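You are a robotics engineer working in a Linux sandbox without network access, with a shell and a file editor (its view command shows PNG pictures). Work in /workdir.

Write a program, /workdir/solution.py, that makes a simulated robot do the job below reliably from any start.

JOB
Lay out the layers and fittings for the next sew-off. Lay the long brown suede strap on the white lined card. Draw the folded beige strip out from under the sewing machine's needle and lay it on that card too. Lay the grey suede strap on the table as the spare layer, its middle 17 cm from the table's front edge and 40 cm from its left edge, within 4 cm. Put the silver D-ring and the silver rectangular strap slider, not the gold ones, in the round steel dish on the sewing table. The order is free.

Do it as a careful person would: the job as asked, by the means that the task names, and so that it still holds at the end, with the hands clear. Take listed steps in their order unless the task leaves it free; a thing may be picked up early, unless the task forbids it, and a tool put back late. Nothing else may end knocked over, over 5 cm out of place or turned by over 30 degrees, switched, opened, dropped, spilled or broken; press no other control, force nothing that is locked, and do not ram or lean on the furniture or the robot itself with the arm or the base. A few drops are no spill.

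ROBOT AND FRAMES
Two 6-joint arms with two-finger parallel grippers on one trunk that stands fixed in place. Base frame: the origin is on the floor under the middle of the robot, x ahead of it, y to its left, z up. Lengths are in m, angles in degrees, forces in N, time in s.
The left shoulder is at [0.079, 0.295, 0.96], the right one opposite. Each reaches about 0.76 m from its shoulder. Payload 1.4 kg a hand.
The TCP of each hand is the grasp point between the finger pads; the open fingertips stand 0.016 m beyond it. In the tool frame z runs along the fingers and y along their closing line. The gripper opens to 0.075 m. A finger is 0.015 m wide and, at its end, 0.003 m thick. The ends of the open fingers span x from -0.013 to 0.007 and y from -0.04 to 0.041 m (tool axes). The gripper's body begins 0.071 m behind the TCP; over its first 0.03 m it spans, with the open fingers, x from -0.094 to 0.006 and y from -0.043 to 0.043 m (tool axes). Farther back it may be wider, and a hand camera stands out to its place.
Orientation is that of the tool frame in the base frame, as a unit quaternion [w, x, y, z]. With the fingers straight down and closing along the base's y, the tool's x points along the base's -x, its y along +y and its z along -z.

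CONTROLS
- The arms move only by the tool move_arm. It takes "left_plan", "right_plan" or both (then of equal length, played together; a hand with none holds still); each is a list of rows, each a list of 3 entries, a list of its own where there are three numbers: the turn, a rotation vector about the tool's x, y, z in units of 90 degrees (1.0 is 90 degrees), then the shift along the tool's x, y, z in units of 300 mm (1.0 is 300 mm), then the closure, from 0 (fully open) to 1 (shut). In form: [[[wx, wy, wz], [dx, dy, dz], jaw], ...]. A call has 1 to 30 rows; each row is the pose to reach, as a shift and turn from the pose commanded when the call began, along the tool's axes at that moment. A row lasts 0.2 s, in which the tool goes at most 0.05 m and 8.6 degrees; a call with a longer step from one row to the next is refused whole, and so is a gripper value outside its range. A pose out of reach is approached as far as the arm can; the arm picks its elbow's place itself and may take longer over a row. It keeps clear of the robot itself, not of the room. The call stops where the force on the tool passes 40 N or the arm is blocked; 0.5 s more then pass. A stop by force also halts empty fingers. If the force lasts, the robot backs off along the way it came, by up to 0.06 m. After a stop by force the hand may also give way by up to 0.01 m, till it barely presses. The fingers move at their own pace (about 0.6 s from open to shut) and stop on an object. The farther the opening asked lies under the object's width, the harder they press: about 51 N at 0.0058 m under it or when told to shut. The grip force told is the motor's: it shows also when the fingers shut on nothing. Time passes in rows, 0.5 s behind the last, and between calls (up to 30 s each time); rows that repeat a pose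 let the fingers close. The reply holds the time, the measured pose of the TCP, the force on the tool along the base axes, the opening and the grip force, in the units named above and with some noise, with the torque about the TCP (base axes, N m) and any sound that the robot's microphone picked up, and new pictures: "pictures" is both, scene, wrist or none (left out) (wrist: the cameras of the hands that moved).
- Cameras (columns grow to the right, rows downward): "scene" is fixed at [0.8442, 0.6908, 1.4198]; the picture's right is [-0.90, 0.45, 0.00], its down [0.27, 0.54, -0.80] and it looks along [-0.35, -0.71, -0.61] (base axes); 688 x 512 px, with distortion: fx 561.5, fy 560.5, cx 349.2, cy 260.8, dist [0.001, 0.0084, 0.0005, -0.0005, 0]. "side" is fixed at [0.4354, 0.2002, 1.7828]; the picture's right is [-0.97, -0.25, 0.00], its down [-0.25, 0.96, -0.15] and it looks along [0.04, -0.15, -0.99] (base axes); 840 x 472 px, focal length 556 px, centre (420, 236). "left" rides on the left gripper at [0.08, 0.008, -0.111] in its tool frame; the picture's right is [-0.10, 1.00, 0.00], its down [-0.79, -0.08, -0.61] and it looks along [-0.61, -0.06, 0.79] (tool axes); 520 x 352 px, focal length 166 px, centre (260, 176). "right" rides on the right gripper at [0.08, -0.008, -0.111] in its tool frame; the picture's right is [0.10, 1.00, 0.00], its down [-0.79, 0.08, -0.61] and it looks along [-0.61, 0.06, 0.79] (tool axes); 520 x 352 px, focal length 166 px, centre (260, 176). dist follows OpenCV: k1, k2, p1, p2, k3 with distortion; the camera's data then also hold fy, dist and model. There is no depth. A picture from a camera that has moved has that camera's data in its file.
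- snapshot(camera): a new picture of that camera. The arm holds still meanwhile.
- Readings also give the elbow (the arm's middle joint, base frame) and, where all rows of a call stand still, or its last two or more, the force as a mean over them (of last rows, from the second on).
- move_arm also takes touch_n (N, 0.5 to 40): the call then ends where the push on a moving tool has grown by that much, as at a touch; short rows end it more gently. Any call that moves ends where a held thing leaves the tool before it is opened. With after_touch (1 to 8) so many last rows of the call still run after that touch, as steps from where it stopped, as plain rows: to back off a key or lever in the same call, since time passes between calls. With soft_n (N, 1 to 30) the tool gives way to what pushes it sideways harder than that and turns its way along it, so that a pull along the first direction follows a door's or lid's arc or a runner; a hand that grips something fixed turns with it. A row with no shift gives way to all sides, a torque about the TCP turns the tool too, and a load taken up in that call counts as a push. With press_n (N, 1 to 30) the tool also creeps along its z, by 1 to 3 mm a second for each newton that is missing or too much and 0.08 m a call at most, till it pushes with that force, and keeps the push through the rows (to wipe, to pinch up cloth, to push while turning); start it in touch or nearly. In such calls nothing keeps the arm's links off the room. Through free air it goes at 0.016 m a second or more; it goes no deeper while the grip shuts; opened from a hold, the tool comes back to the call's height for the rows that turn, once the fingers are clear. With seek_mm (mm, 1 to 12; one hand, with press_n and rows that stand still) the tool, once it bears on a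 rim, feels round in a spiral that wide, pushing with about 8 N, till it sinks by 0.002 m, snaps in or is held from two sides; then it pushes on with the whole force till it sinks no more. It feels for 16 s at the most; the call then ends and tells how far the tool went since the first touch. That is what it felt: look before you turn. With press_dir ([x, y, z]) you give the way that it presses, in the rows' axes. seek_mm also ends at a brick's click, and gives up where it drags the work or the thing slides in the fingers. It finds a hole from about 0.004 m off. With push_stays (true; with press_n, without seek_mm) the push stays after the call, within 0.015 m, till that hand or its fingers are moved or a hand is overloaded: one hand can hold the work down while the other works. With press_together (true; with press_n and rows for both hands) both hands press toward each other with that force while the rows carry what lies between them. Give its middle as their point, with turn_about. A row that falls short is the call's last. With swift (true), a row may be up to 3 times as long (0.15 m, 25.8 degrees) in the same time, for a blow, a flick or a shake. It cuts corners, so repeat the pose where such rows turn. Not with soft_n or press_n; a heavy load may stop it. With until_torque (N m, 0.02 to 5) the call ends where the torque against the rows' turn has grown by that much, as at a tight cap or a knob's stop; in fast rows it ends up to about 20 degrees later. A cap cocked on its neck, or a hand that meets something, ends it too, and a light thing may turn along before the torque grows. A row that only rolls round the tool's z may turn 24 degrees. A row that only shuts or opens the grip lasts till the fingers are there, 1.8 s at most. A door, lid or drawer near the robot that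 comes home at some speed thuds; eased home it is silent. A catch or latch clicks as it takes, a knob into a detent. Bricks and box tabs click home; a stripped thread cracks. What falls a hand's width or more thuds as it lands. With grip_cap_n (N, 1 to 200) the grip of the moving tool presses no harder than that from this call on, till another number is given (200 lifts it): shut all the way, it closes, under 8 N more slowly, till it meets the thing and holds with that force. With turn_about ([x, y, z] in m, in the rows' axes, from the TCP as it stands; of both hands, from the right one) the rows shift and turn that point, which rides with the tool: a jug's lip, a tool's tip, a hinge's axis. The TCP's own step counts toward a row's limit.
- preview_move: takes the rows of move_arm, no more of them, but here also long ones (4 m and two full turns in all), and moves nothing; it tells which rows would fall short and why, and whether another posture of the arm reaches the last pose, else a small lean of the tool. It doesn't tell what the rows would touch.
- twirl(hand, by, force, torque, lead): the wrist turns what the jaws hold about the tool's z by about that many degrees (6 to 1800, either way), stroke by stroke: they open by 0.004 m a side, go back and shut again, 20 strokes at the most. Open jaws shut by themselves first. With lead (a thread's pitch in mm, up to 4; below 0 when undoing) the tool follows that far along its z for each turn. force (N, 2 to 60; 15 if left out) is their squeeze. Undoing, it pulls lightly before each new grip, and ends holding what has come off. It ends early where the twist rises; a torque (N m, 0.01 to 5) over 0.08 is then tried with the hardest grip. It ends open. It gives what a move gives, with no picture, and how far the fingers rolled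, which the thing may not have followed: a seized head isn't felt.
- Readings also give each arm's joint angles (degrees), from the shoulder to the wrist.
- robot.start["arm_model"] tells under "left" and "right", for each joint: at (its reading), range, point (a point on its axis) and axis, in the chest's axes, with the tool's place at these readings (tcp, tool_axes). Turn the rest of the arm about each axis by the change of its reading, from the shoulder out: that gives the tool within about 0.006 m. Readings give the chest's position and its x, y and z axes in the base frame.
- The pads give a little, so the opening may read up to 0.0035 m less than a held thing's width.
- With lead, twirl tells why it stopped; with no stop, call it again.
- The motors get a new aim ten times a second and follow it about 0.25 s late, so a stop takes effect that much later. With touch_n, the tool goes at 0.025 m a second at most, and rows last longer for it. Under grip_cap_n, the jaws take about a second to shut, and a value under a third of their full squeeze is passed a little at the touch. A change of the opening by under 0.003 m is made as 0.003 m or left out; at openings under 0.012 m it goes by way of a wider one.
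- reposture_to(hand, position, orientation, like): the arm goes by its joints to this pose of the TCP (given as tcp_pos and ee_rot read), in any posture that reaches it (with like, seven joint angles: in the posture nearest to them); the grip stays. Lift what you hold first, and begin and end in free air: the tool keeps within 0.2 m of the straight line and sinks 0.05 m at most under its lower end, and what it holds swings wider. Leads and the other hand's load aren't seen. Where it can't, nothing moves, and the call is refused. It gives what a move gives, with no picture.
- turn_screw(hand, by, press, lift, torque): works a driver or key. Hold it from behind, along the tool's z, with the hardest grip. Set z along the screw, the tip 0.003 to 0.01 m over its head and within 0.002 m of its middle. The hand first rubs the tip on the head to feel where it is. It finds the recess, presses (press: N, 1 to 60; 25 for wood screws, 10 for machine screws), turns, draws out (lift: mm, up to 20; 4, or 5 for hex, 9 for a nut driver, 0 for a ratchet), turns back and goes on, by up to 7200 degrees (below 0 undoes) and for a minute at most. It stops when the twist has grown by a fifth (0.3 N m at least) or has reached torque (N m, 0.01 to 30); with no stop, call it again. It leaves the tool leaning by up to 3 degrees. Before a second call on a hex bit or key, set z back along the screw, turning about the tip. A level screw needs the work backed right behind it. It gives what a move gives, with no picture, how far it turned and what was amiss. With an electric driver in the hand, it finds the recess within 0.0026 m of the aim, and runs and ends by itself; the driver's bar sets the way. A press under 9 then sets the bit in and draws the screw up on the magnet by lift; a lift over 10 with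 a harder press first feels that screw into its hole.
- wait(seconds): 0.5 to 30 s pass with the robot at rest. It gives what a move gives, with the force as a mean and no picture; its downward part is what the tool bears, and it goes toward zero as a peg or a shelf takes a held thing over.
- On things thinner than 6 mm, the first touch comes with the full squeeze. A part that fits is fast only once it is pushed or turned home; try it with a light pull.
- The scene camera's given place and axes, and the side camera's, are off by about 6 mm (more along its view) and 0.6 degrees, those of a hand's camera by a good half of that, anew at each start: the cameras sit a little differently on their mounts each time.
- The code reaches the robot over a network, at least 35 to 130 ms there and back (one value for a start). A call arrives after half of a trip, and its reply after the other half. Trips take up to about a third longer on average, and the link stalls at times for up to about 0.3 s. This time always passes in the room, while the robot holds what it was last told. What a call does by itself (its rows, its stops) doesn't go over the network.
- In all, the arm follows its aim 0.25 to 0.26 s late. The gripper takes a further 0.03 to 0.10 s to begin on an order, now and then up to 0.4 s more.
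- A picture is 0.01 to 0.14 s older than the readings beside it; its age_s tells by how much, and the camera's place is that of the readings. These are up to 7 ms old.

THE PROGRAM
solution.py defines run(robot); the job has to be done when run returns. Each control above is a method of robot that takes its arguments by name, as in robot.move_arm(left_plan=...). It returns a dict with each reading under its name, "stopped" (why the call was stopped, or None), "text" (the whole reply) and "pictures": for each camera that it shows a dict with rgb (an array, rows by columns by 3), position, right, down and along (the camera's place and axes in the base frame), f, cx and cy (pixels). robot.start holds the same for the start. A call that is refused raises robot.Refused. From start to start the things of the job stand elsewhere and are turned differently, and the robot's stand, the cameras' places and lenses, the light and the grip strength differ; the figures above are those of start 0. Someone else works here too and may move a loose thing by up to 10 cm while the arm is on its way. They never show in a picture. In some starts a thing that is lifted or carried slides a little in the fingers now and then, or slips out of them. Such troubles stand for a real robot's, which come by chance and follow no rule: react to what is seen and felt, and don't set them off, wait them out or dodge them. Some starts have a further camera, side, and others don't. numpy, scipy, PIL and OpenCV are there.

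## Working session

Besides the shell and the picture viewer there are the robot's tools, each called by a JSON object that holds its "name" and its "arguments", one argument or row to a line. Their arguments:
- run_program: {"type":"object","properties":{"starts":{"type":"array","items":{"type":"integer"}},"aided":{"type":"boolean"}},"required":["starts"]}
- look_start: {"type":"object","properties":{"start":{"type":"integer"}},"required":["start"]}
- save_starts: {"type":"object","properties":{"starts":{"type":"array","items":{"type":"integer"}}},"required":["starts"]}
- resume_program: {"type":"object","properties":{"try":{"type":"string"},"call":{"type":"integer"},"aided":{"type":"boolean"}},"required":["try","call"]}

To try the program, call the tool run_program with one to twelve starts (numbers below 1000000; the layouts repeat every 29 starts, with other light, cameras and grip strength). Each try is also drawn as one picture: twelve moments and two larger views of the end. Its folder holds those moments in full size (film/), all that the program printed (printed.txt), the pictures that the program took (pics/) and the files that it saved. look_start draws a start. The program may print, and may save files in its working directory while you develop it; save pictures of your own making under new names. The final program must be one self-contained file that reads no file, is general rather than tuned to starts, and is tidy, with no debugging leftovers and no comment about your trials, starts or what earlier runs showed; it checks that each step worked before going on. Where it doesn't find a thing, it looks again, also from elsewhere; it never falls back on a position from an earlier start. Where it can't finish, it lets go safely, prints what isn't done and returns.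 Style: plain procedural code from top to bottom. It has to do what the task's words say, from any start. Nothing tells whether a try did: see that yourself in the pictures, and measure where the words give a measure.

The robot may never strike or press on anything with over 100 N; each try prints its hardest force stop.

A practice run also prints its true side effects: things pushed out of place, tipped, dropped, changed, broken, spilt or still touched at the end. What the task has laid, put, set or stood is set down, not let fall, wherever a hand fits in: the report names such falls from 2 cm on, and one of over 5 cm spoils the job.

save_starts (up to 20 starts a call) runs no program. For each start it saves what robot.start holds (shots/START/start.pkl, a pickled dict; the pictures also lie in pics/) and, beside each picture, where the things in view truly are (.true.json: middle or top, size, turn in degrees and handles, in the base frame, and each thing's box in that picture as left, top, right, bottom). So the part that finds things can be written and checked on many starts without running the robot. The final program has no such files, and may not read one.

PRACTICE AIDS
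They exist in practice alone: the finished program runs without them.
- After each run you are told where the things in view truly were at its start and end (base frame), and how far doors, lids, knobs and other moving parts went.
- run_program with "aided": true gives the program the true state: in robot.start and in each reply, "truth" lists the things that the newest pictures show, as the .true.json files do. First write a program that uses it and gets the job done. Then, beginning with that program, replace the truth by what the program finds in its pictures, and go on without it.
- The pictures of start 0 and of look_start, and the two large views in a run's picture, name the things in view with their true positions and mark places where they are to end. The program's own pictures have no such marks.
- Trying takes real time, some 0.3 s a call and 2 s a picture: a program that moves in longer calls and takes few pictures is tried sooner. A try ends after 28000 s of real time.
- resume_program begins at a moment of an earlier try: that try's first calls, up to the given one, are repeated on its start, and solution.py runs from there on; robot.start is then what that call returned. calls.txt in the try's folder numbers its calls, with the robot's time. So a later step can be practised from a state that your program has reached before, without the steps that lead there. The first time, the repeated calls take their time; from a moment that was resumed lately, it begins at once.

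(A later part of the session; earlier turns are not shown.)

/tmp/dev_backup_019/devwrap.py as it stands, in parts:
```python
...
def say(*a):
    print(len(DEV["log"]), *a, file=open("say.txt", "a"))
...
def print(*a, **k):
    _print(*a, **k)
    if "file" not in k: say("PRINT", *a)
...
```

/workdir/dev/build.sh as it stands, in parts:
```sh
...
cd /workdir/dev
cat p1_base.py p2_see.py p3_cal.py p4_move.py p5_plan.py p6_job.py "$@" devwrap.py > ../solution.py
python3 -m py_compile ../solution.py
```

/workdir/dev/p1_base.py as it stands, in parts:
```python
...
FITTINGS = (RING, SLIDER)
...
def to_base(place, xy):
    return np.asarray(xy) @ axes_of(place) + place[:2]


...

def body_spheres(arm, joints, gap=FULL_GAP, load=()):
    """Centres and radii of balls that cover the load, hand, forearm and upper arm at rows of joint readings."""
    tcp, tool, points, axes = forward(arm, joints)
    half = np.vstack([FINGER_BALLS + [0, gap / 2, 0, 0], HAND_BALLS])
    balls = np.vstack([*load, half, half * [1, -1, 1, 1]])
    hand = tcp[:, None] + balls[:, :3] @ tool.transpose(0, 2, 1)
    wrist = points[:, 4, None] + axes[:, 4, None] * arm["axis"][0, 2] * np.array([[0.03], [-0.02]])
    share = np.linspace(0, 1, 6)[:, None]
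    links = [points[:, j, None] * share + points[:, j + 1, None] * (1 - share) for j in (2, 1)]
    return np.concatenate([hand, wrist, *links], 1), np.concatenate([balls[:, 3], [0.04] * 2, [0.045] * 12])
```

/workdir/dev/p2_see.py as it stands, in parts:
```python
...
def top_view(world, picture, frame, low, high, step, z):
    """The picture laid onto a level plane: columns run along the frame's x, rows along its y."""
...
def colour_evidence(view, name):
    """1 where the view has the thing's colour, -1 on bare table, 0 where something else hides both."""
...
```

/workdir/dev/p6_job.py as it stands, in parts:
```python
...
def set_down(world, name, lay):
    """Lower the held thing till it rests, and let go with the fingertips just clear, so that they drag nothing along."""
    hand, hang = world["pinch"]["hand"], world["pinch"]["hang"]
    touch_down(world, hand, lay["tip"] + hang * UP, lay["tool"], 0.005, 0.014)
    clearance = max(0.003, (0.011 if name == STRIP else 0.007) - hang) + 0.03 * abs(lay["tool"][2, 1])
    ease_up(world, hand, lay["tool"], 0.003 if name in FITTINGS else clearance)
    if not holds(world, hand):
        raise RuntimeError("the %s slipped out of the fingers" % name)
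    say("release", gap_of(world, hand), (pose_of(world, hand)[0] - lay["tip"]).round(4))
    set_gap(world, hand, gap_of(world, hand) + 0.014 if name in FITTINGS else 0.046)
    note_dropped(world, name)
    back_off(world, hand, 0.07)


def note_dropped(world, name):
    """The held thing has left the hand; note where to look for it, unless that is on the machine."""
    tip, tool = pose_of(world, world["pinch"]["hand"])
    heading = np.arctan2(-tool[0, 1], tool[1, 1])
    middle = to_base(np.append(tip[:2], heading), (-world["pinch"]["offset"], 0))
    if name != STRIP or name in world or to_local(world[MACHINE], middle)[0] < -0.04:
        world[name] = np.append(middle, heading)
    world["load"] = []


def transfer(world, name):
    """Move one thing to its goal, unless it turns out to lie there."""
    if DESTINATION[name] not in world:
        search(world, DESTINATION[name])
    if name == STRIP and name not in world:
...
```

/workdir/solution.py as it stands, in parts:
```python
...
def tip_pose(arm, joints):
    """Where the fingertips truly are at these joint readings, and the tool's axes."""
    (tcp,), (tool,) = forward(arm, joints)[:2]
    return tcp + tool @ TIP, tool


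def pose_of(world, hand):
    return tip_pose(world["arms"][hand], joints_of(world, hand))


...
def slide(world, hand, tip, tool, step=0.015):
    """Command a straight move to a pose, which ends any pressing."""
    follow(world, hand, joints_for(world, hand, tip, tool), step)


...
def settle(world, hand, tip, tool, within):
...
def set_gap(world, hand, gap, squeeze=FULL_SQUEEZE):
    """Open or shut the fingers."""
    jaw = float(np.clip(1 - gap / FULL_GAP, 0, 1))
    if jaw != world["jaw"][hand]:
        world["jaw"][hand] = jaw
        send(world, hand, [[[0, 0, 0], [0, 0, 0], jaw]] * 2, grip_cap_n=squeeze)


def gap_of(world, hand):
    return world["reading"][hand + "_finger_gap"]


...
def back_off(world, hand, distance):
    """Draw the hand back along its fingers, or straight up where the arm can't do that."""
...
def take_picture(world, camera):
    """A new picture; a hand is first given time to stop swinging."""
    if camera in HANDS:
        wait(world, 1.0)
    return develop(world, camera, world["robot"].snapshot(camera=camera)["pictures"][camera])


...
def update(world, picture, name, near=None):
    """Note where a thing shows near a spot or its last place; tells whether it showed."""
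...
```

View /tmp/v.png

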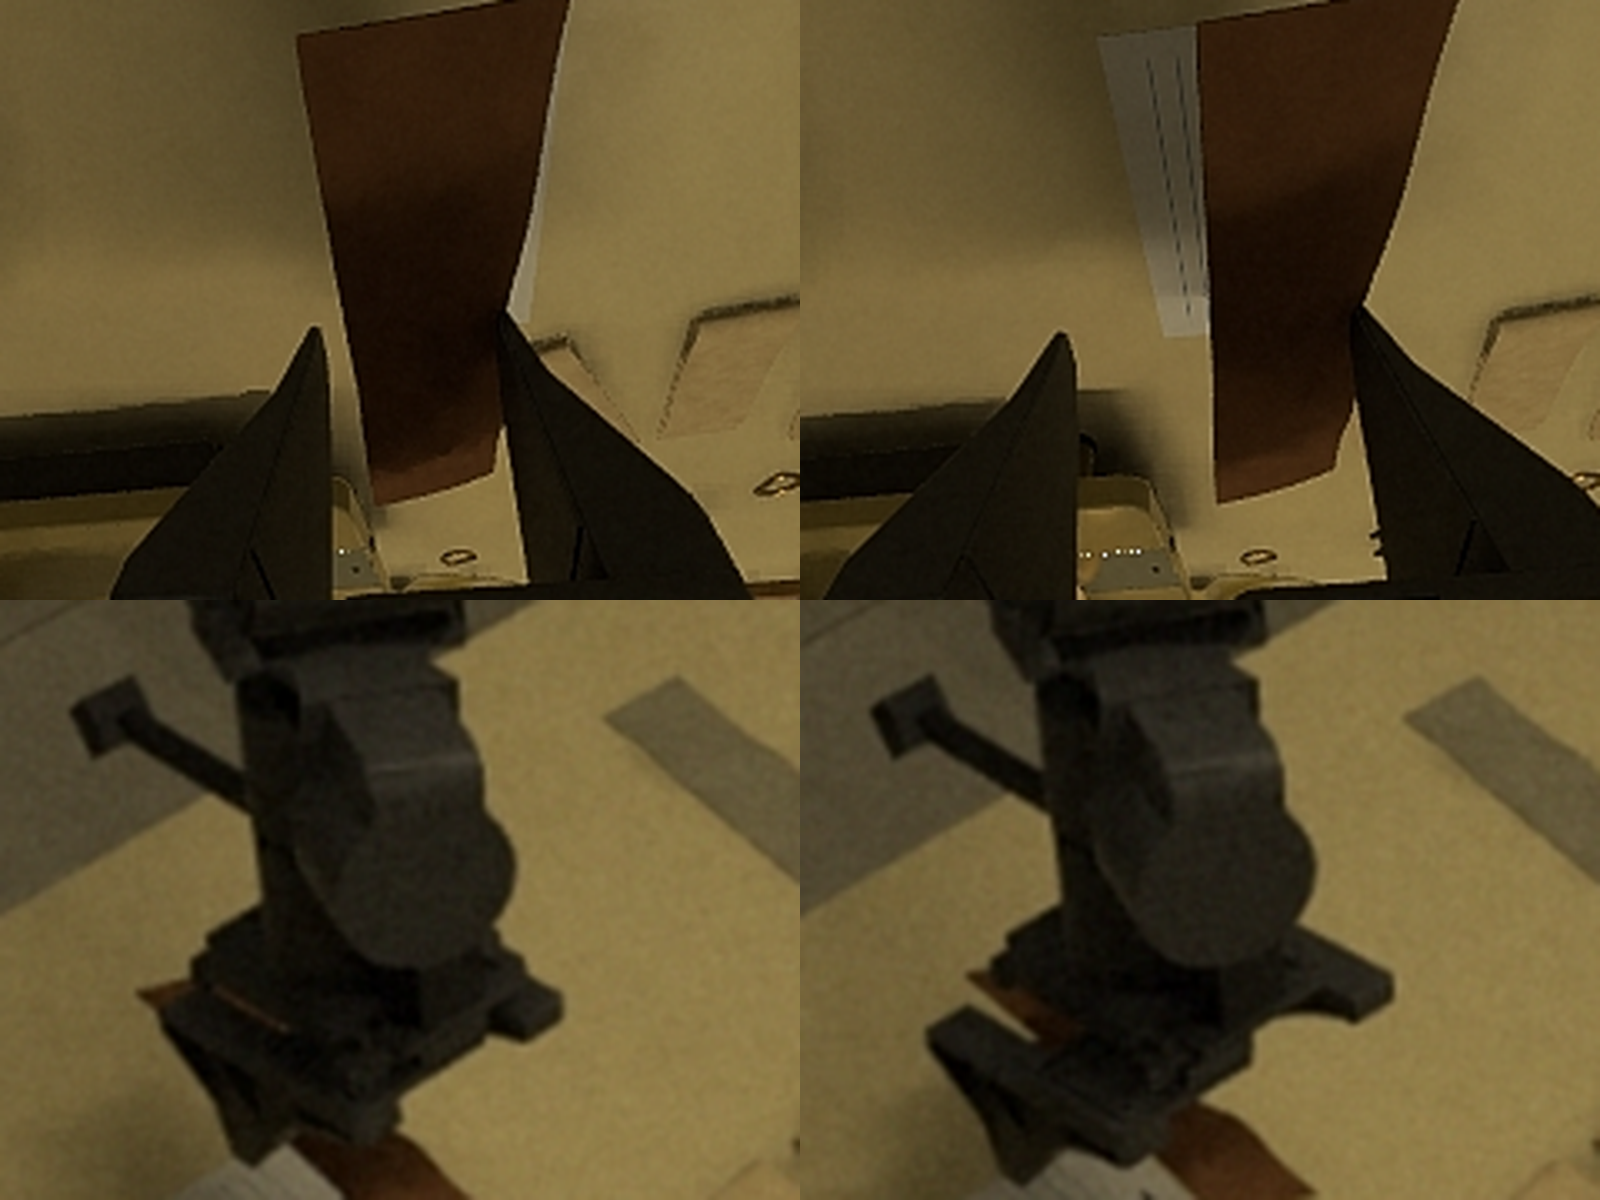

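```bash
cd /workdir/dev; cat p2_see.py
```

```text
# ---------------------------------------------------------------- pictures

def log_colours(rgb):
    logs = np.log(cv2.GaussianBlur(rgb.astype(np.float32), (0, 0), 0.5) + 4)
    bright = logs[..., :2].mean(-1)
    return np.stack([bright, logs[..., 2] - bright, logs[..., 0] - logs[..., 1]], -1)


def develop(world, name, shot):
    """A distortion-free picture, with its colours told relative to the table top's."""
    rgb = np.asarray(shot["rgb"])
    if shot.get("dist") is not None:
        lens = np.array([[shot["f"], 0, shot["cx"] - 0.5], [0, shot.get("fy", shot["f"]), shot["cy"] - 0.5], [0, 0, 1]])
        plain = lens.copy()
        plain[1, 1] = shot["f"]
        maps = cv2.initUndistortRectifyMap(lens, np.array(shot["dist"], float), None, plain, rgb.shape[1::-1], cv2.CV_32FC1)
        rgb = cv2.remap(rgb, *maps, cv2.INTER_LINEAR, borderMode=cv2.BORDER_REPLICATE)
    picture = {"name": name, "f": shot["f"], "centre": np.array([shot["cx"], shot["cy"]]) - 0.5,
               "position": np.array(shot["position"]), "colours": log_colours(rgb),
               "axes": np.column_stack([shot["right"], shot["down"], shot["along"]])}
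    if name in HANDS:
        tcp, tool = read_pose(world, name)
        picture.update(position=(picture["position"] - tcp) @ tool, axes=tool.T @ picture["axes"], joints=joints_of(world, name))
    picture["free"] = free_pixels(world, picture)
    sample = cv2.blur(picture["colours"], (4, 4))[::4, ::4].reshape(-1, 3)
    weight = np.exp(3 * np.minimum(sample[:, 0], np.percentile(sample[:, 0], 90)))
    weight *= picture["free"][::4, ::4].ravel()
    if TABLE in world:
        rows, columns = np.mgrid[:rgb.shape[0]:4, :rgb.shape[1]:4]
        spots = on_plane(camera_of(world, picture), np.c_[columns.ravel(), rows.ravel()], TABLE_Z)
        weight *= 0.02 + (inside_table(world[TABLE], spots) > 0.02) * (to_local(world[TABLE], spots)[:, 0] < 0.3)
    counts, blues, reds = np.histogram2d(sample[:, 1], sample[:, 2], (60, 60), ((-1.2, -0.2), (-0.15, 0.45)), weights=weight)
    blue, red = np.unravel_index(cv2.GaussianBlur(counts, (0, 0), 1.5).argmax(), counts.shape)
    near = (np.abs(sample[:, 1] - blues[blue]) < 0.06) & (np.abs(sample[:, 2] - reds[red]) < 0.04)
    picture["colours"] -= np.average(sample, 0, weights=weight * near + 1e-9).astype(np.float32)
    return picture


def joints_of(world, hand):
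    return np.radians(world["reading"][hand + "_joint angles"])[JOINTS]


def read_pose(world, hand):
    w, x, y, z = world["reading"][hand + "_ee_rot"]
    return np.array(world["reading"][hand + "_tcp_pos"]), Rotation.from_quat([x, y, z, w]).as_matrix()


def free_pixels(world, picture):
    """0 where the robot itself stands in the picture, else 1."""
    camera, free = camera_of(world, picture), np.ones(picture["colours"].shape[:2], np.uint8)
    for hand in HANDS:
        (centres,), radii = body_spheres(world["arms"][hand], joints_of(world, hand), world["reading"][hand + "_finger_gap"])
        for (x, y), depth, radius in zip(project(camera, centres), (centres - camera["position"]) @ camera["axes"][:, 2], radii):
            if depth > 1.5 * radius:
                cv2.circle(free, (int(x), int(y)), int(5 + camera["f"] * radius / depth), 0, -1)
    grid = np.stack(np.meshgrid([-1, 1], np.linspace(-1, 1, 15), [-1, 1]), -1).reshape(-1, 3)
    corners = project(camera, SHELF[0] + grid * (SHELF[1] + 0.01))
    corners = corners[corners[:, 0] > -5000].astype(np.int32)
    if len(corners):
        cv2.fillConvexPoly(free, cv2.convexHull(corners), 0)
    return free


def camera_of(world, picture):
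    """Where the picture's camera truly stood, as far as its errors are known."""
    if picture["name"] in HANDS:
        arm = world["arms"][picture["name"]]
        (tcp,), (rotation,) = forward(arm, picture["joints"])[:2]
        position = tcp + rotation @ (picture["position"] + arm["mount error"])
    else:
        error = world["camera errors"][picture["name"]]
        rotation, position = turn(error[:3]), picture["position"] + error[3:]
    return {"position": position, "axes": rotation @ picture["axes"], "f": picture["f"], "centre": picture["centre"]}


def project(camera, points):
    local = (points - camera["position"]) @ camera["axes"]
    ahead = local[..., 2:] > 0.01
    return np.where(ahead, camera["f"] * local[..., :2] / np.where(ahead, local[..., 2:], 1) + camera["centre"], -1e4)


def on_plane(camera, pixels, z):
    rays = at_height((pixels - camera["centre"]) / camera["f"], 1.0) @ camera["axes"].T
    length = (z - camera["position"][2]) / np.minimum(rays[..., 2], -1e-3)
    return camera["position"] + rays * length[..., None]


def sample_at(picture, pixels):
    """The colours at a grid of pixels, and whether each lies in the picture and clear of the robot."""
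    pixels = np.clip(pixels, -1e4, 1e4).astype(np.float32)
    colours = cv2.remap(picture["colours"], pixels, None, cv2.INTER_LINEAR, borderMode=cv2.BORDER_REPLICATE)
    return colours, cv2.remap(picture["free"], pixels, None, cv2.INTER_NEAREST) > 0


def top_view(world, picture, frame, low, high, step, z):
    """The picture laid onto a level plane: columns run along the frame's x, rows along its y."""
    camera = camera_of(world, picture)
    local = np.stack(np.meshgrid(np.arange(low[0], high[0], step), np.arange(low[1], high[1], step)), -1)
    points = at_height(to_base(frame, local), z)
    colours, seen = sample_at(picture, project(camera, points))
    seen &= pixel_size(camera, points) < 0.012
    return {"colours": colours, "shaded": colours, "seen": seen, "points": points, "step": step, "yaw": frame[2],
            "camera": camera}


def pixel_size(camera, points):
    """The length of level ground that one pixel covers at these points."""
    rays = points - camera["position"]
    depth = np.maximum(rays @ camera["axes"][:, 2], 1e-3)
    return depth / camera["f"] * np.sqrt(np.linalg.norm(rays, axis=-1) / np.abs(rays[..., 2]))


def smooth(image, sigma):
    """A wide Gaussian blur, done at a smaller size."""
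    small = cv2.resize(image, None, fx=min(1, 3 / sigma), fy=min(1, 3 / sigma), interpolation=cv2.INTER_AREA)
    return cv2.resize(cv2.GaussianBlur(small, (0, 0), min(sigma, 3)), image.shape[1::-1])


def table_view(world, picture, near, reach, step, z):
    """A top view round a spot, or of the table's front half, with shading and shadows taken out."""
    table = world[TABLE]
    middle = (0.22, -0.64) if near is None else to_local(table, near)
    half = np.array((0.26, 0.66) if near is None else (reach, reach))
    view = top_view(world, picture, table, middle - half, middle + half, step, z)
    colours, shade = view["colours"], 0
    view["seen"] &= inside_table(table, view["points"]) > -0.8 * (z - TABLE_Z)
    view["seen"] &= pixel_size(view["camera"], view["points"]) < 0.007
    for low, high in (((-0.7, -0.15, -0.04), (0.3, 0.07, 0.05)), ((-0.15, -0.05, -0.025), (0.2, 0.04, 0.025))):
        bare = view["seen"] & ((cv2.blur(colours - shade, (3, 3)) > low) & (cv2.blur(colours - shade, (3, 3)) < high)).all(-1)
        weight = bare.astype(np.float32)
        shade = smooth(colours * weight[..., None], 0.025 / step) / (smooth(weight, 0.025 / step)[..., None] + 0.005)
    view["colours"] = colours - shade
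    return view


# ---------------------------------------------------------------- finding things

def is_bare(colours):
    return ((colours > (-0.5, -0.12, -0.06)) & (colours < (0.4, 0.1, 0.06))).all(-1)


def best_fit(view, evidence, shape, reach, period, last=None):
    """Slide and turn a shape over the evidence; gives the best place, or the last if nearly as good, and its score."""
    size = int(reach / view["step"])
    grid = np.stack(np.meshgrid(*[np.arange(-size, size + 1) * view["step"]] * 2), -1)
    padded = np.pad(evidence.astype(np.float32), size)
    angles, corner = np.arange(0, period, 12 * DEG), np.zeros(2, int)
    for _ in range(2):
        scores = np.array([cv2.matchTemplate(padded, shape(to_local(np.array([0, 0, a]), grid)).astype(np.float32), cv2.TM_CCORR)
                           for a in angles])
        best, *cell = np.unravel_index(scores.argmax(), scores.shape)
        place = np.append(view["points"][tuple(corner + cell)][:2], angles[best] + view["yaw"])
        corner = np.maximum(np.array(cell) - 6, 0)
        padded = padded[corner[0]:cell[0] + 7 + 2 * size, corner[1]:cell[1] + 7 + 2 * size]
        angles = angles[best] + np.arange(-9, 9.1, 1.5) * DEG
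    if last is not None and (shape(to_local(last, view["points"])) * evidence).sum() > scores.max() - 0.12:
        place = last
    return place, float(scores.max())


def colour_evidence(view, name):
    """1 where the view has the thing's colour, -1 on bare table, 0 where something else hides both."""
    colours = cv2.GaussianBlur(view["shaded" if name == STRIP else "colours"], (0, 0), 0.002 / view["step"])
    if name == STRIP:
        pink = colours[..., 2] + 0.3 * colours[..., 1]
        telling = (pink < 0.11) & (colours[..., 0] > -0.9) & (colours[..., 1] < 0.08) & view["seen"]
        return np.clip(pink / 0.012 - 1.6, -1, 1) * telling
    colours, wanted = colours @ SHADOW_PROOF, COLOUR[name] @ SHADOW_PROOF
    share = colours @ wanted / (wanted @ wanted)
    apart = np.linalg.norm(colours - np.clip(share, 0, 1.1)[..., None] * wanted, axis=-1)
    return np.clip(4 * share - 2, -1, 1) * (apart < 0.1 + 0.2 * np.linalg.norm(wanted)) * view["seen"]


def find_sheet(world, picture, name, near=None):
    """The card or a layer: a rectangle of its own colour, in part hidden by the layers that may lie on it."""
    view = table_view(world, picture, near, 0.2, 0.003 if near is None else 0.002, TABLE_Z + TOP[name])
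    view["seen"] &= ~behind_dish(world, view)
    evidence, half = colour_evidence(view, name), np.array(SIZE[name]) / 2
    if name == STRIP:
        evidence = evidence * ~on_offcuts(world, view)
    own, covered = evidence > 0.5, np.zeros(evidence.shape, bool)
    for cover in COVERS.get(name, ()):
        if near is not None and cover in world and CARD in world and footprint_distance(world, CARD, world[cover]) < 0.03:
            covered |= ~own & (colour_evidence(view, cover) > 0) & (footprint_distance(world, cover, view["points"]) < 0.04)

    def shape(local):
        distance = box_distance(local, half)
        return np.clip(0.5 - distance / view["step"], 0, 1) * view["step"] ** 2 / (4 * half.prod())

    last = world.get(name) if name == CARD else None
    place, score = best_fit(view, np.where(covered, 0.05, evidence), shape, 0.085, np.pi, last)
    local = to_local(place, view["points"])
    distance = box_distance(local, half)
    inner, lane = distance < 0, own & (box_distance(local, half * [2, 1]) < 0)
    if not (own & inner).any():
        return {"place": place, "score": 0.0}
    if name == STRIP:  # its end curls up, so it looks longer than it is
        place[:2] = to_base(place, (local[lane][:, 0].mean(), 0))
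    score = (score + 0.45 * covered[inner].mean()) / max(view["seen"][inner].mean(), 0.6)
    score -= (own | (inside_table(world[TABLE], view["points"]) < 0))[(distance > 0.008) & (distance < 0.02)].mean()
    return {"place": place, "score": float(min(score, 0.25 + 5 * own[inner].mean()))}


def behind_dish(world, view):
    """Where the dish stands in a view, or hides what is behind it."""
    if DISH not in world:
        return np.zeros(view["seen"].shape, bool)
    rays = view["camera"]["position"] - view["points"]
    rim = view["points"] + rays * (TABLE_Z + DISH_HEIGHT - view["points"][..., 2:]) / rays[..., 2:]
    return np.minimum(footprint_distance(world, DISH, rim), footprint_distance(world, DISH, view["points"]) + 0.015) < 0


def find_offcuts(world, pictures):
    """The spots of the table on which other beige suede lies."""
    views = [table_view(world, picture, None, 0, 0.004, TABLE_Z + TOP[BROWN]) for picture in pictures]
    evidence = sum(colour_evidence(view, STRIP) / pixel_size(view["camera"], view["points"]) ** 2 for view in views)
    return views[0]["points"][cv2.medianBlur((evidence > 0).astype(np.uint8), 3) > 0][:, :2]


def on_offcuts(world, view):
    return KDTree(np.vstack([world["offcuts"], (0, 0)])).query(view["points"][..., :2], distance_upper_bound=0.01)[0] < 0.01


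def find_strip_end(world, pictures):
    """The strip's near end: beige at the height of the machine's bed in all the pictures, with the olive bed round it.

    Glare on the bed is told from the strip by being bluer. Views from low in front count less, as they tell
    the end's distance badly; those past the machine's head don't count.
    """
    table, step, suede, around, total = world[TABLE], 0.002, 0, 0, 0.005
    for picture in pictures:
        view = top_view(world, picture, table, (0.2, -1.3), (0.6, -0.2), step, BED_Z + 0.0075)
        rays = view["camera"]["position"] - view["points"]
        back, left = np.moveaxis(rays[..., :2] @ axes_of(table).T / rays[..., 2:], -1, 0)
        weight = view["seen"] * (back < np.maximum(0.03, 0.9 * left)) / (1 + 4 * back ** 2)
        weight = weight * np.minimum(1, 0.002 / pixel_size(view["camera"], view["points"])) ** 2
        bright, blue = view["colours"][..., 0], cv2.blur(view["colours"], (3, 3))[..., 1]
        beige = np.maximum(colour_evidence(view, STRIP), 0) * np.clip(5 * bright + 2.2, 0, 1) * np.clip(-25 * blue - 1.5, 0, 1)
        olive = np.clip(-10 * blue - 0.5, 0.3, 1)
        suede, around, total = suede + weight * beige, around + weight * (1 - beige) * olive, total + weight
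    x, y = np.meshgrid(*[np.arange(-0.07, 0.0701, step)] * 2)
    lane = np.abs(y) < SIZE[STRIP][1] / 2
    inner, ahead = lane & (x >= 0) & (x < 0.04), lane & (x < -0.01)
    outer = (x > -0.018) & (x < 0.03) & (np.abs(y) < 0.04) & ~inner
    shares = [cv2.filter2D(image / total, -1, mask / mask.sum())
              for image, mask in ((suede, inner), (around, outer), (suede, ahead))]
    scores = shares[0] * shares[1] * (1 - shares[2]) ** 2
    if MACHINE in world:
        scores *= box_distance(to_local(world[MACHINE], view["points"]) + (0.03, 0), (0.06, 0.04)) < 0
    cell = np.unravel_index(scores.argmax(), scores.shape)
    return {"place": np.append(view["points"][cell][:2], table[2]), "score": scores[cell]}


def find_dish(world, picture, near=None):
    """The dish, seen from well above: a disc at the height of its rim, as blue as the card but darker or brighter."""
    view = table_view(world, picture, near, 0.25, 0.003, TABLE_Z + DISH_HEIGHT)
    rays = view["camera"]["position"] - view["points"]
    seen = view["seen"] & (rays[..., 2] > 0.42 * np.linalg.norm(rays, axis=-1))
    bright, blue, red = np.moveaxis(cv2.GaussianBlur(view["colours"], (0, 0), 1.0), -1, 0)
    steel = (blue > 0.09) & (red < 0.05) & (bright > -1.3) & (np.abs(bright - 0.05) > 0.08)
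    bare = (blue < 0.06) & (bright > -0.6)

    def shape(local):
        radius = np.linalg.norm(local, axis=-1)
        disc, rim = radius < DISH_RADIUS - 0.002, (radius > DISH_RADIUS + 0.003) & (radius < DISH_RADIUS + 0.02)
        return 0.7 * disc / disc.sum() - 0.3 * rim / rim.sum()

    place, score = best_fit(view, (steel * 1.0 - bare) * seen, shape, 0.1, 0.1, world.get(DISH) if near is not None else None)
    hidden = ~seen & (inside_table(world[TABLE], view["points"]) > 0)
    return {"place": place, "score": score / max(1 - np.abs(shape(to_local(place, view["points"])))[hidden].sum(), 0.6)}


def wire_distance(name, local):
    """Distance from the middle line of a fitting's wire."""
    x, y = local[..., 0], local[..., 1]
    if name == SLIDER:
        frame = np.abs(box_distance(local, np.array([0.0122, 0.0097])) - 0.004)
        return np.minimum(frame, np.hypot(x, np.maximum(np.abs(y) - 0.0137, 0)))
    bow = np.hypot(x, np.maximum(y + 0.003, 0)) - 0.0138
    return np.abs(np.maximum(bow, -0.0107 - y))


def fit_wire(view, evidence, name):
    """The place where a fitting's wire suits a small view best, and the correlation there."""
    blur = float(np.hypot(0.0014, 0.7 * pixel_size(view["camera"], view["points"].mean((0, 1)))))

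    def shape(local):
        wire, disc = np.exp(-0.5 * (wire_distance(name, local) / blur) ** 2), np.linalg.norm(local, axis=-1) < 0.025
        wire = (wire - wire[disc].mean()) * disc
        return wire / np.linalg.norm(wire)

    place, score = best_fit(view, evidence, shape, 0.025, 2 * np.pi if name == RING else np.pi)
    patch = evidence[np.linalg.norm(to_local(place, view["points"]), axis=-1) < 0.025]
    return {"place": place, "score": float(score / (np.linalg.norm(patch - patch.mean()) + 0.3))}


def find_fittings(world, picture, near=None):
    """The best silver D-ring and the best silver slider on the table, by name. Gold is told by being much yellower."""
    view = table_view(world, picture, near, 0.14, 0.001, TABLE_Z + TOP[RING])
    levels = np.clip(view["colours"] * 100 + 160, 0, 255).astype(np.uint8)
    apart = (levels - cv2.medianBlur(levels, 21).astype(np.float32)) / 100
    evidence = np.minimum(np.abs(apart[..., 0]) + 1.5 * np.maximum(apart[..., 1], 0), 0.5) * view["seen"]
    radius = np.hypot(*np.meshgrid(*[np.arange(-28, 29) * 0.001] * 2))
    hoop, around = (radius > 0.009) & (radius < 0.019), (radius > 0.022) & (radius < 0.028)
    promise = cv2.filter2D(evidence, -1, hoop / hoop.sum()) - cv2.filter2D(evidence, -1, around / around.sum())
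    bare = view["seen"] & is_bare(cv2.blur(view["colours"], (5, 5)))
    promise[cv2.filter2D(bare.astype(np.float32), -1, around / around.sum()) < 0.45] = 0
    promise[pixel_size(view["camera"], view["points"]) > 0.0025] = 0
    found = {}
    for _ in range(6):
        row, column = np.unravel_index(promise.argmax(), promise.shape)
        if promise[row, column] < 0.005:
            break
        cv2.circle(promise, (int(column), int(row)), 22, 0, -1)
        window = np.s_[max(row - 32, 0):row + 33, max(column - 32, 0):column + 33]
        fits = {name: fit_wire(dict(view, points=view["points"][window]), evidence[window], name) for name in FITTINGS}
        name = max(fits, key=lambda key: fits[key]["score"])
        wire = wire_distance(name, to_local(fits[name]["place"], view["points"][window])) < 0.003
        say("CAND", name, fits[name], view["colours"][window][wire].mean(0), pixel_size(view["camera"], view["points"][row, column])) if "cands" in world else 0
        bright, blue, _ = view["colours"][window][wire].mean(0)
        if bright > -0.8 and blue > -0.05 and (name not in found or fits[name]["score"] > found[name]["score"]):
            found[name] = fits[name]
    return found


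def find_in_dish(world, picture, name):
    """A fitting on the dish's shiny floor, apart from the other fitting: thin lines, be they bright or dark."""
    view = table_view(world, picture, world[DISH], 0.08, 0.001, TABLE_Z + DISH_FLOOR + TOP[name])
    bright, disc = view["colours"][..., 0].copy(), cv2.getStructuringElement(cv2.MORPH_ELLIPSE, (7, 7))
    lines = cv2.morphologyEx(bright, cv2.MORPH_CLOSE, disc) - cv2.morphologyEx(bright, cv2.MORPH_OPEN, disc)
    floor = view["seen"] & (footprint_distance(world, DISH, view["points"]) < -0.016)
    other = FITTINGS[name == RING]
    if other in world:
        floor &= footprint_distance(world, other, view["points"]) > 0.003
    return fit_wire(view, np.minimum(lines, 0.4) * floor, name)
```

```bash
cd /workdir/runs; for d in 04[0-3]_*; do grep -E "=====|^[0-9]+ gap|release" $d/say.txt | awk -v d=$d '/=====/{n=$3} /gap/{printf "%s %s gap %s F %s\n", d,n,$3,$4} /release/{printf "%s %s rel %s\n", d,n,$3}'; done | grep -E "brown|grey|beige" | awk '{k=$2" "$3; a[k]=a[k]" "int($4*10000)/10} END{for(k in a) print k, a[k]}'
```

```text
beige rel  3.7 2.7 5 4.7 4.6 6 4.4 3.4 4.7 3.2 4.7 4.7 4.6 4.7 4.7 6 4.1 6.4 4.7 4.7 4.5 4.4 4.7
brown rel  6.1 6.2 4.2 2.8 3 2.6 2.6 4.1 2.8 4.4 4 2.8 2.7 2.8 3.9 2.7 2.7 2.8 2.7 3.9 2.8 2.7 2.8
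grey gap  2.7 2.7 4.7 4.6 4.6 6.2 5.3 4.7 4.7 4.7 5.2 3.6 2.7 4.7 6.6 4.7 3.8 6.7 6.5 3.4 2.8 4.1 4.4
grey rel  2.7 2.7 4.6 4.4 4.6 6.2 2.6 4.7 4.7 4.7 5 3.6 2.7 4.7 6.2 4.7 3.5 2.8 6.5 3.1 2.8 3.7 4.4
beige gap  36.6 3.9 36.3 2.7 35.6 5.3 37.8 5.1 37.8 4.6 33.4 6.2 38.1 4.4 36.7 3.4 36.5 6.2 37.6 3.5 37.6 4.7 36.5 5 36.7 4.7 36.8 4.7 38.2 5.1 36.6 6.3 37 4.3 36.4 6.7 38.2 4.7 36.7 5 37.4 4.5 36.6 4.6 36.8 6.4
brown gap  6.1 6.5 4.7 2.8 3 7 2.8 4.1 2.8 5.2 4.4 2.8 3.1 2.8 4.7 2.7 3 3.1 2.7 4.7 2.8 2.7 2.8
```

```bash
cd /workdir/dev; cat > xlib.py <<'EOF'
import numpy as np
from scipy.spatial.transform import Rotation
np.set_printoptions(suppress=True, precision=3, linewidth=200)
S = {}
def init(robot, hand, jaw):
    S.update(robot=robot, hand=hand, r=robot.start, jaw=jaw)
def axes():
    w, x, y, z = S["r"][S["hand"] + "_ee_rot"]
    return Rotation.from_quat([x, y, z, w]).as_matrix()
def rows(shifts, spins=None, **k):
    A = axes(); spins = spins if spins is not None else [[0, 0, 0]] * len(shifts)
    plan = [[(np.array(w) @ A / 90).tolist(), (np.array(s) @ A / 0.3).tolist(), S["jaw"]] for s, w in zip(shifts, spins)]
    S["r"] = S["robot"].move_arm(**{S["hand"] + "_plan": plan}, **k)
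    if S["r"]["stopped"]: print("STOP", S["r"]["stopped"][:80])
def move(shift, spin=(0, 0, 0), n=4, **k):
    f = (1 - np.cos(np.linspace(0, np.pi, n + 1)[1:]))[:, None] / 2
    rows(f * np.array(shift), f * np.array(spin), **k)
def gap(g, cap=200):
    S["jaw"] = float(np.clip(1 - g / 0.075, 0, 1)); rows([[0, 0, 0]] * 2, grip_cap_n=cap)
def wait(t):
    S["r"] = S["robot"].wait(seconds=t)
def tell(tag, cam=None, near=(0.55, 0.08)):
    s = S["robot"].snapshot(camera=cam or S["hand"])
    ts = [t for t in s.get("truth", []) if t["name"] == "suede strap"]
    t = min(ts, key=lambda t: np.linalg.norm(np.array(t["centre"][:2]) - near)) if ts else {"centre": None, "corners": [[0, 0, 0]]}
    print(tag, "tcp", np.array(S["r"][S["hand"] + "_tcp_pos"]), "gap", S["r"][S["hand"] + "_finger_gap"], "strap", t["centre"], "z", [c[2] for c in t["corners"]])
    return t
EOF
cat > xa.py <<'EOF'
def run(robot):
    init(robot, "left", 1.0)
    tell("held")
    gap(0.046); tell("open")
    wait(5); tell("waited")
    move((0, 0, 0.02)); tell("up20")
    wait(10); tell("waited")
    gap(0.075); tell("full")
    gap(0.046)
    rows([[0, 0, 0.02], [0, 0, 0], [0, 0, 0.02], [0, 0, 0], [0, 0, 0]]); tell("bob")
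    rows([[0.03, 0, 0], [-0.015, 0, 0], [0.03, 0, 0], [-0.015, 0, 0], [0, 0, 0]]); tell("shake x")
    rows([[0, 0.03, 0], [0, -0.015, 0], [0, 0.03, 0], [0, -0.015, 0], [0, 0, 0]]); tell("shake y")
    rows([[0, 0, 0]] * 5, [[0, 0, 4], [0, 0, -4], [0, 0, 4], [0, 0, -4], [0, 0, 0]]); tell("twist")
    move((0, 0, -0.04)); tell("down")
    move((0, 0, 0.04)); tell("up")
EOF
cat xlib.py xa.py > ../solution.py
```

```text
(no output)
```

{"name": "resume_program", "arguments": {
  "try": "045_start319",
  "call": 136,
  "aided": true
}}

```text
start 319: the program ran to its end; ended at 258 s after 24 calls; force stops 0; side effects: suede brown is still touched; picture: runs/047_start319/film.png
truly, at the start (base frame, m): suede strap middle [0.5, 0.21, 0.761], its own corners [[0.424, 0.227, 0.763], [0.427, 0.182, 0.761], [0.576, 0.193, 0.761], [0.573, 0.238, 0.763]], 100% lying open; job card middle [0.551, 0.086, 0.76], turned -1.0 degrees; folded suede strip middle [0.752, -0.05, 0.83], its own corners [[0.807, -0.031, 0.859], [0.807, -0.069, 0.859], [0.805, -0.069, 0.861], [0.805, -0.032, 0.861]], 45% lying open; suede strap middle [0.481, 0.399, 0.761], its own corners [[0.408, 0.427, 0.763], [0.404, 0.382, 0.761], [0.553, 0.37, 0.761], [0.557, 0.415, 0.763]], 100% lying open; sewing table front top [0.46, -0.15, 0.76], turned -90.0 degrees; D-ring middle [0.381, -0.021, 0.762], turned 131.0 degrees; fittings dish middle [0.466, -0.144, 0.781], turned 1.0 degrees; strap slider middle [0.467, 0.015, 0.762], turned 148.0 degrees; zigzag slider middle [0.701, -0.15, 1.001], slid to 0.0 (shut 0.0, open 0.036); thread tension dial middle [0.71, -0.088, 0.926], turned to -0.0 degrees (shut 0.0, open 240.0); doubled suede offcut middle [0.673, 0.225, 0.762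], its own corners [[0.729, 0.252, 0.761], [0.733, 0.208, 0.761], [0.724, 0.209, 0.762], [0.719, 0.253, 0.762]], 55% lying open; stitch length dial middle [0.702, -0.272, 0.972], turned to 200.0 degrees (shut 0.0, open 250.0); doubled suede offcut middle [0.678, 0.295, 0.762], its own corners [[0.74, 0.332, 0.761], [0.75, 0.293, 0.761], [0.739, 0.287, 0.762], [0.731, 0.326, 0.762]], 56% lying open; doubled suede offcut middle [0.689, 0.149, 0.762], its own corners [[0.735, 0.198, 0.761], [0.754, 0.161, 0.761], [0.749, 0.155, 0.762], [0.73, 0.193, 0.762]], 55% lying open; reverse button middle [0.705, -0.272, 0.917], slid to -0.0 (shut 0.0, open 0.007); drop feed knob middle [0.693, -0.255, 0.832], turned to 0.0 degrees (shut 0.0, open 90.0)
truly, at the end (base frame, m): suede strap middle [0.558, 0.074, 0.799], its own corners [[0.487, 0.102, 0.784], [0.482, 0.058, 0.792], [0.63, 0.046, 0.81], [0.634, 0.091, 0.805]], 100% lying open; job card middle [0.552, 0.088, 0.76], turned -1.0 degrees; folded suede strip middle [0.752, -0.05, 0.83], its own corners [[0.807, -0.031, 0.859], [0.807, -0.069, 0.859], [0.805, -0.069, 0.861], [0.805, -0.032, 0.861]], 45% lying open; suede strap middle [0.481, 0.399, 0.761], its own corners [[0.408, 0.427, 0.763], [0.404, 0.382, 0.761], [0.553, 0.37, 0.761], [0.557, 0.415, 0.763]], 100% lying open; sewing table front top [0.46, -0.15, 0.76], turned -90.0 degrees; D-ring middle [0.469, -0.12, 0.776], turned 126.0 degrees; fittings dish middle [0.466, -0.144, 0.781], turned 1.0 degrees; strap slider middle [0.467, -0.17, 0.776], turned 149.0 degrees; doubled suede offcut middle [0.689, 0.149, 0.762], its own corners [[0.735, 0.198, 0.761], [0.754, 0.161, 0.761], [0.749, 0.155, 0.762], [0.73, 0.193, 0.762]], 55% lying open; doubled suede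 offcut middle [0.673, 0.225, 0.762], its own corners [[0.729, 0.252, 0.761], [0.733, 0.208, 0.761], [0.724, 0.209, 0.762], [0.719, 0.253, 0.762]], 55% lying open; slide plate middle [0.749, -0.005, 0.821], slid to 0.0 (shut 0.0, open 0.05); presser foot middle [0.759, -0.048, 0.863], slid to 0.0114 (shut 0.0, open 0.012); thread tension dial middle [0.71, -0.088, 0.926], turned to -0.0 degrees (shut 0.0, open 240.0); doubled suede offcut middle [0.678, 0.295, 0.762], its own corners [[0.74, 0.332, 0.761], [0.75, 0.293, 0.761], [0.739, 0.287, 0.762], [0.731, 0.326, 0.762]], 56% lying open; presser foot lever middle [0.804, -0.049, 0.933], turned to 81.1 degrees (shut 0.0, open 85.0); zigzag slider middle [0.701, -0.15, 1.001], slid to 0.0 (shut 0.0, open 0.036)
truly, parts that move: zigzag slider slides from 0 (shut) to 36 (open) mm: 0 at the start, 0 to 0 on the way, 0 at the end; thread tension dial turns from 0 (shut) to 240 (open) degrees: -0 at the start, -0 to -0 on the way, -0 at the end; stitch length dial turns from 0 (shut) to 250 (open) degrees: 200 at the start, 200 to 200 on the way, 200 at the end; reverse button slides from 0 (shut) to 7 (open) mm: -0 at the start, -0 to -0 on the way, -0 at the end; drop feed knob turns from 0 (shut) to 90 (open) degrees: 0 at the start, 0 to 0 on the way, 0 at the end; leather clip jaw turns from 0 (shut) to 28 (open) degrees: -0 at the start, -0 to -0 on the way, -0 at the end; slide plate slides from 0 (shut) to 50 (open) mm: 0 at the start, 0 to 0 on the way, 0 at the end; presser foot slides from 0 (shut) to 12 (open) mm: 11.4 at the start, 11.4 to 11.4 on the way, 11.4 at the end
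held tcp [0.55  0.069 0.79 ] gap 0.0046 strap [0.553, 0.071, 0.779] z [0.763, 0.765, 0.768, 0.775]
open tcp [0.55  0.068 0.788] gap 0.0455 strap [0.551, 0.076, 0.78] z [0.779, 0.768, 0.78, 0.789]
waited tcp [0.55  0.068 0.788] gap 0.0455 strap [0.551, 0.076, 0.78] z [0.779, 0.768, 0.781, 0.789]
up20 tcp [0.549 0.069 0.804] gap 0.0455 strap [0.551, 0.076, 0.796] z [0.794, 0.784, 0.796, 0.803]
waited tcp [0.55  0.069 0.804] gap 0.0455 strap [0.551, 0.076, 0.796] z [0.794, 0.784, 0.797, 0.804]
full tcp [0.551 0.069 0.808] gap 0.0746 strap [0.553, 0.09, 0.8] z [0.799, 0.788, 0.8, 0.808]
bob tcp [0.548 0.069 0.804] gap 0.0455 strap [0.549, 0.077, 0.796] z [0.793, 0.784, 0.797, 0.803]
shake x tcp [0.557 0.066 0.815] gap 0.0455 strap [0.56, 0.072, 0.807] z [0.807, 0.794, 0.807, 0.817]
shake y tcp [0.559 0.066 0.816] gap 0.0455 strap [0.561, 0.075, 0.806] z [0.804, 0.793, 0.806, 0.814]
twist tcp [0.557 0.066 0.812] gap 0.0455 strap [0.561, 0.074, 0.805] z [0.804, 0.792, 0.805, 0.814]
down tcp [0.559 0.065 0.778] gap 0.0455 strap [0.561, 0.072, 0.767] z [0.771, 0.762, 0.763, 0.768]
up tcp [0.556 0.067 0.808] gap 0.0455 strap [0.558, 0.074, 0.799] z [0.805, 0.784, 0.792, 0.81]
```

```bash
cd /workdir/dev; cat > xa.py <<'EOF'
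def stuck(tag):
    move((0, 0, 0.025)); t = tell(tag)
    if t["centre"][2] < 0.775: print("FREE"); return False
    move((0, 0, -0.025)); return True
def run(robot):
    init(robot, "left", 1 - 0.046 / 0.075)
    tell("start")
    gap(0.02); tell("20"); gap(0.046)
    if not stuck("after 20"): return
    gap(0.0); tell("shut"); gap(0.046)
    if not stuck("after shut"): return
    move((0, 0, -0.035)); tell("pressed")
    move((-0.02, 0, 0)); tell("dragged"); move((0.02, 0, 0.035))
    if not stuck("after drag x"): return
    move((0, 0, -0.035)); gap(0.075); tell("opened on the table"); move((0, 0, 0.035)); gap(0.046)
    if not stuck("after opening"): return
    move((0, 0, -0.02)); move((0, 0, 0), (0, 30, 0), 7); tell("pitched");  move((0, 0, 0), (0, -30, 0), 7); move((0, 0, 0.02))
    if not stuck("after pitch"): return
EOF
cat xlib.py xa.py > ../solution.py
```

```text
(no output)
```

{"name": "resume_program", "arguments": {
  "try": "045_start319",
  "call": 137,
  "aided": true
}}

```text
start 319: the program ran to its end; ended at 233 s after 6 calls; force stops 0; side effects: none; picture: runs/048_start319/film.png
truly, at the start (base frame, m): suede strap middle [0.5, 0.21, 0.761], its own corners [[0.424, 0.227, 0.763], [0.427, 0.182, 0.761], [0.576, 0.193, 0.761], [0.573, 0.238, 0.763]], 100% lying open; job card middle [0.551, 0.086, 0.76], turned -1.0 degrees; folded suede strip middle [0.752, -0.05, 0.83], its own corners [[0.807, -0.031, 0.859], [0.807, -0.069, 0.859], [0.805, -0.069, 0.861], [0.805, -0.032, 0.861]], 45% lying open; suede strap middle [0.481, 0.399, 0.761], its own corners [[0.408, 0.427, 0.763], [0.404, 0.382, 0.761], [0.553, 0.37, 0.761], [0.557, 0.415, 0.763]], 100% lying open; sewing table front top [0.46, -0.15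, 0.76], turned -90.0 degrees; D-ring middle [0.381, -0.021, 0.762], turned 131.0 degrees; fittings dish middle [0.466, -0.144, 0.781], turned 1.0 degrees; strap slider middle [0.467, 0.015, 0.762], turned 148.0 degrees; zigzag slider middle [0.701, -0.15, 1.001], slid to 0.0 (shut 0.0, open 0.036); thread tension dial middle [0.71, -0.088, 0.926], turned to -0.0 degrees (shut 0.0, open 240.0); doubled suede offcut middle [0.673, 0.225, 0.762], its own corners [[0.729, 0.252, 0.761], [0.733, 0.208, 0.761], [0.724, 0.209, 0.762], [0.719, 0.253, 0.762]], 55% lying open; stitch length dial middle [0.702, -0.272, 0.972], turned to 200.0 degrees (shut 0.0, open 250.0); doubled suede offcut middle [0.678, 0.295, 0.762], its own corners [[0.74, 0.332, 0.761], [0.75, 0.293, 0.761], [0.739, 0.287, 0.762], [0.731, 0.326, 0.762]], 56% lying open; doubled suede offcut middle [0.689, 0.149, 0.762], its own corners [[0.735, 0.198, 0.761], [0.754, 0.161, 0.761], [0.749, 0.155, 0.762], [0.73, 0.193, 0.762]], 55% lying open; reverse button middle [0.705, -0.272, 0.917], slid to -0.0 (shut 0.0, open 0.007); drop feed knob middle [0.693, -0.255, 0.832], turned to 0.0 degrees (shut 0.0, open 90.0)
truly, at the end (base frame, m): suede strap middle [0.551, 0.069, 0.765], its own corners [[0.477, 0.093, 0.762], [0.475, 0.048, 0.761], [0.625, 0.046, 0.765], [0.625, 0.09, 0.769]], 100% lying open; job card middle [0.551, 0.086, 0.76], turned -1.0 degrees; folded suede strip middle [0.752, -0.05, 0.83], its own corners [[0.807, -0.031, 0.859], [0.807, -0.069, 0.859], [0.805, -0.069, 0.861], [0.805, -0.032, 0.861]], 45% lying open; suede strap middle [0.481, 0.399, 0.761], its own corners [[0.408, 0.427, 0.763], [0.404, 0.382, 0.761], [0.553, 0.37, 0.761], [0.557, 0.415, 0.763]], 100% lying open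; sewing table front top [0.46, -0.15, 0.76], turned -90.0 degrees; D-ring middle [0.469, -0.12, 0.776], turned 126.0 degrees; fittings dish middle [0.466, -0.144, 0.781], turned 1.0 degrees; strap slider middle [0.467, -0.17, 0.776], turned 149.0 degrees; doubled suede offcut middle [0.689, 0.149, 0.762], its own corners [[0.735, 0.198, 0.761], [0.754, 0.161, 0.761], [0.749, 0.155, 0.762], [0.73, 0.193, 0.762]], 55% lying open; doubled suede offcut middle [0.673, 0.225, 0.762], its own corners [[0.729, 0.252, 0.761], [0.733, 0.208, 0.761], [0.724, 0.209, 0.762], [0.719, 0.253, 0.762]], 55% lying open; slide plate middle [0.749, -0.005, 0.821], slid to 0.0 (shut 0.0, open 0.05); presser foot middle [0.759, -0.048, 0.863], slid to 0.0114 (shut 0.0, open 0.012); thread tension dial middle [0.71, -0.088, 0.926], turned to -0.0 degrees (shut 0.0, open 240.0); doubled suede offcut middle [0.678, 0.295, 0.762], its own corners [[0.74, 0.332, 0.761], [0.75, 0.293, 0.761], [0.739, 0.287, 0.762], [0.731, 0.326, 0.762]], 56% lying open; presser foot lever middle [0.804, -0.049, 0.933], turned to 81.1 degrees (shut 0.0, open 85.0); zigzag slider middle [0.701, -0.15, 1.001], slid to 0.0 (shut 0.0, open 0.036)
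truly, parts that move: zigzag slider slides from 0 (shut) to 36 (open) mm: 0 at the start, 0 to 0 on the way, 0 at the end; thread tension dial turns from 0 (shut) to 240 (open) degrees: -0 at the start, -0 to -0 on the way, -0 at the end; stitch length dial turns from 0 (shut) to 250 (open) degrees: 200 at the start, 200 to 200 on the way, 200 at the end; reverse button slides from 0 (shut) to 7 (open) mm: -0 at the start, -0 to -0 on the way, -0 at the end; drop feed knob turns from 0 (shut) to 90 (open) degrees: 0 at the start, 0 to 0 on the way, 0 at the end; slide plate slides from 0 (shut) to 50 (open) mm: 0 at the start, 0 to 0 on the way, 0 at the end; presser foot slides from 0 (shut) to 12 (open) mm: 11.4 at the start, 11.4 to 11.4 on the way, 11.4 at the end; presser foot lever turns from 0 (shut) to 85 (open) degrees: 81.1 at the start, 81.1 to 81.1 on the way, 81.1 at the end
start tcp [0.55  0.068 0.79 ] gap 0.0455 strap [0.551, 0.076, 0.783] z [0.779, 0.771, 0.786, 0.79]
20 tcp [0.55  0.068 0.79 ] gap 0.0201 strap [0.551, 0.075, 0.784] z [0.768, 0.762, 0.793, 0.794]
after 20 tcp [0.55  0.069 0.809] gap 0.0462 strap [0.551, 0.069, 0.765] z [0.765, 0.769, 0.762, 0.761]
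FREE
```

```bash
cd /workdir/dev; cp final_044.py ../solution.py; mkdir -p /tmp/dev_backup_045; cp p?_*.py /tmp/dev_backup_045/; cat ed.py; python3 - <<'EOF'
import re
s=open('p2_see.py').read()
new='''def rides_along(world, name, first, second):
    """Whether a layer has gone along with the hand from one of its pictures to the next, instead of staying behind."""
    tip, tool = tip_pose(world["arms"][first["name"]], first["joints"])
    frame, half = np.append(tip[:2], heading_of(tool)), np.array([0.09, 0.04])
    before, *after = (top_view(world, picture, frame, -half, half, 0.002, tip[2] - 0.005)
                      for picture in (first, second, dict(second, joints=first["joints"])))
    alike = []
    for view in after:
        masks = [(colour_evidence(each, name) > 0.3)[before["seen"] & view["seen"]] for each in (before, view)]
        alike.append(np.all(masks, 0).sum() / (np.any(masks, 0).sum() + 30))
    say("  rides", name, np.round(alike, 2), np.sum(masks, 1))
    return alike[1] > max(0.6, alike[0] + 0.15)


def behind_dish('''
s=s.replace('def behind_dish(',new,1)
open('p2_see.py','w').write(s)
s=open('p1_base.py').read()
s=s.replace('''def body_spheres(''','''def heading_of(tool):
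    return np.arctan2(-tool[0, 1], tool[1, 1])


def body_spheres(''',1)
open('p1_base.py','w').write(s)
s=open('p6_job.py').read()
s=s.replace('''    set_gap(world, hand, gap_of(world, hand) + 0.014 if name in FITTINGS else 0.046)
    note_dropped(world, name)
    back_off(world, hand, 0.07)
''','''    note_dropped(world, name)
    let_go(world, name, hand, gap_of(world, hand) + 0.014 if name in FITTINGS else 0.046, 0.07)


def let_go(world, name, hand, gap, distance):
    """Open the fingers and draw the hand back. If suede stays caught on a fingertip, push it off with the other finger."""
    tip, tool = pose_of(world, hand)
    for narrow in (0.02, 0.01, 0.02, 0, 0.02):
        set_gap(world, hand, gap)
        before = name not in FITTINGS and take_picture(world, hand)
        back_off(world, hand, distance)
        if not before or not rides_along(world, name, before, take_picture(world, hand)):
            return
        slide(world, hand, tip, tool)
        settle(world, hand, tip, tool, 0.004)
        set_gap(world, hand, narrow)
    raise RuntimeError("the %s stays caught on a finger" % name)
''',1)
s=s.replace('''    heading = np.arctan2(-tool[0, 1], tool[1, 1])
    middle = to_base(np.append(tip[:2], heading), (-world["pinch"]["offset"], 0))
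''','''    middle = to_base(np.append(tip[:2], heading_of(tool)), (-world["pinch"]["offset"], 0))
''',1).replace("world[name] = np.append(middle, heading)","world[name] = np.append(middle, heading_of(tool))",1)
open('p6_job.py','w').write(s)
EOF
./build.sh; diff /tmp/dev_backup_045/p6_job.py p6_job.py
```

```text
import re
def sub(f,a,b):
    s=open(f).read(); assert s.count(a)==1,(f,a,s.count(a)); open(f,'w').write(s.replace(a,b))
def subfn(f,name,new):
    s=open(f).read(); m=re.search(r'^def %s\(.*?(?=^def |^# -----|\Z)'%name,s,re.S|re.M); assert m,name
    open(f,'w').write(s[:m.start()]+(new.strip('\n')+'\n\n\n' if new else '')+s[m.end():])
312d311
<     set_gap(world, hand, gap_of(world, hand) + 0.014 if name in FITTINGS else 0.046)
314c313,328
<     back_off(world, hand, 0.07)
---
>     let_go(world, name, hand, gap_of(world, hand) + 0.014 if name in FITTINGS else 0.046, 0.07)
> 
> 
> def let_go(world, name, hand, gap, distance):
>     """Open the fingers and draw the hand back. If suede stays caught on a fingertip, push it off with the other finger."""
>     tip, tool = pose_of(world, hand)
>     for narrow in (0.02, 0.01, 0.02, 0, 0.02):
>         set_gap(world, hand, gap)
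>         before = name not in FITTINGS and take_picture(world, hand)
>         back_off(world, hand, distance)
>         if not before or not rides_along(world, name, before, take_picture(world, hand)):
>             return
>         slide(world, hand, tip, tool)
>         settle(world, hand, tip, tool, 0.004)
>         set_gap(world, hand, narrow)
>     raise RuntimeError("the %s stays caught on a finger" % name)
320,321c334
<     heading = np.arctan2(-tool[0, 1], tool[1, 1])
<     middle = to_base(np.append(tip[:2], heading), (-world["pinch"]["offset"], 0))
---
>     middle = to_base(np.append(tip[:2], heading_of(tool)), (-world["pinch"]["offset"], 0))
323c336
<         world[name] = np.append(middle, heading)
---
>         world[name] = np.append(middle, heading_of(tool))
```

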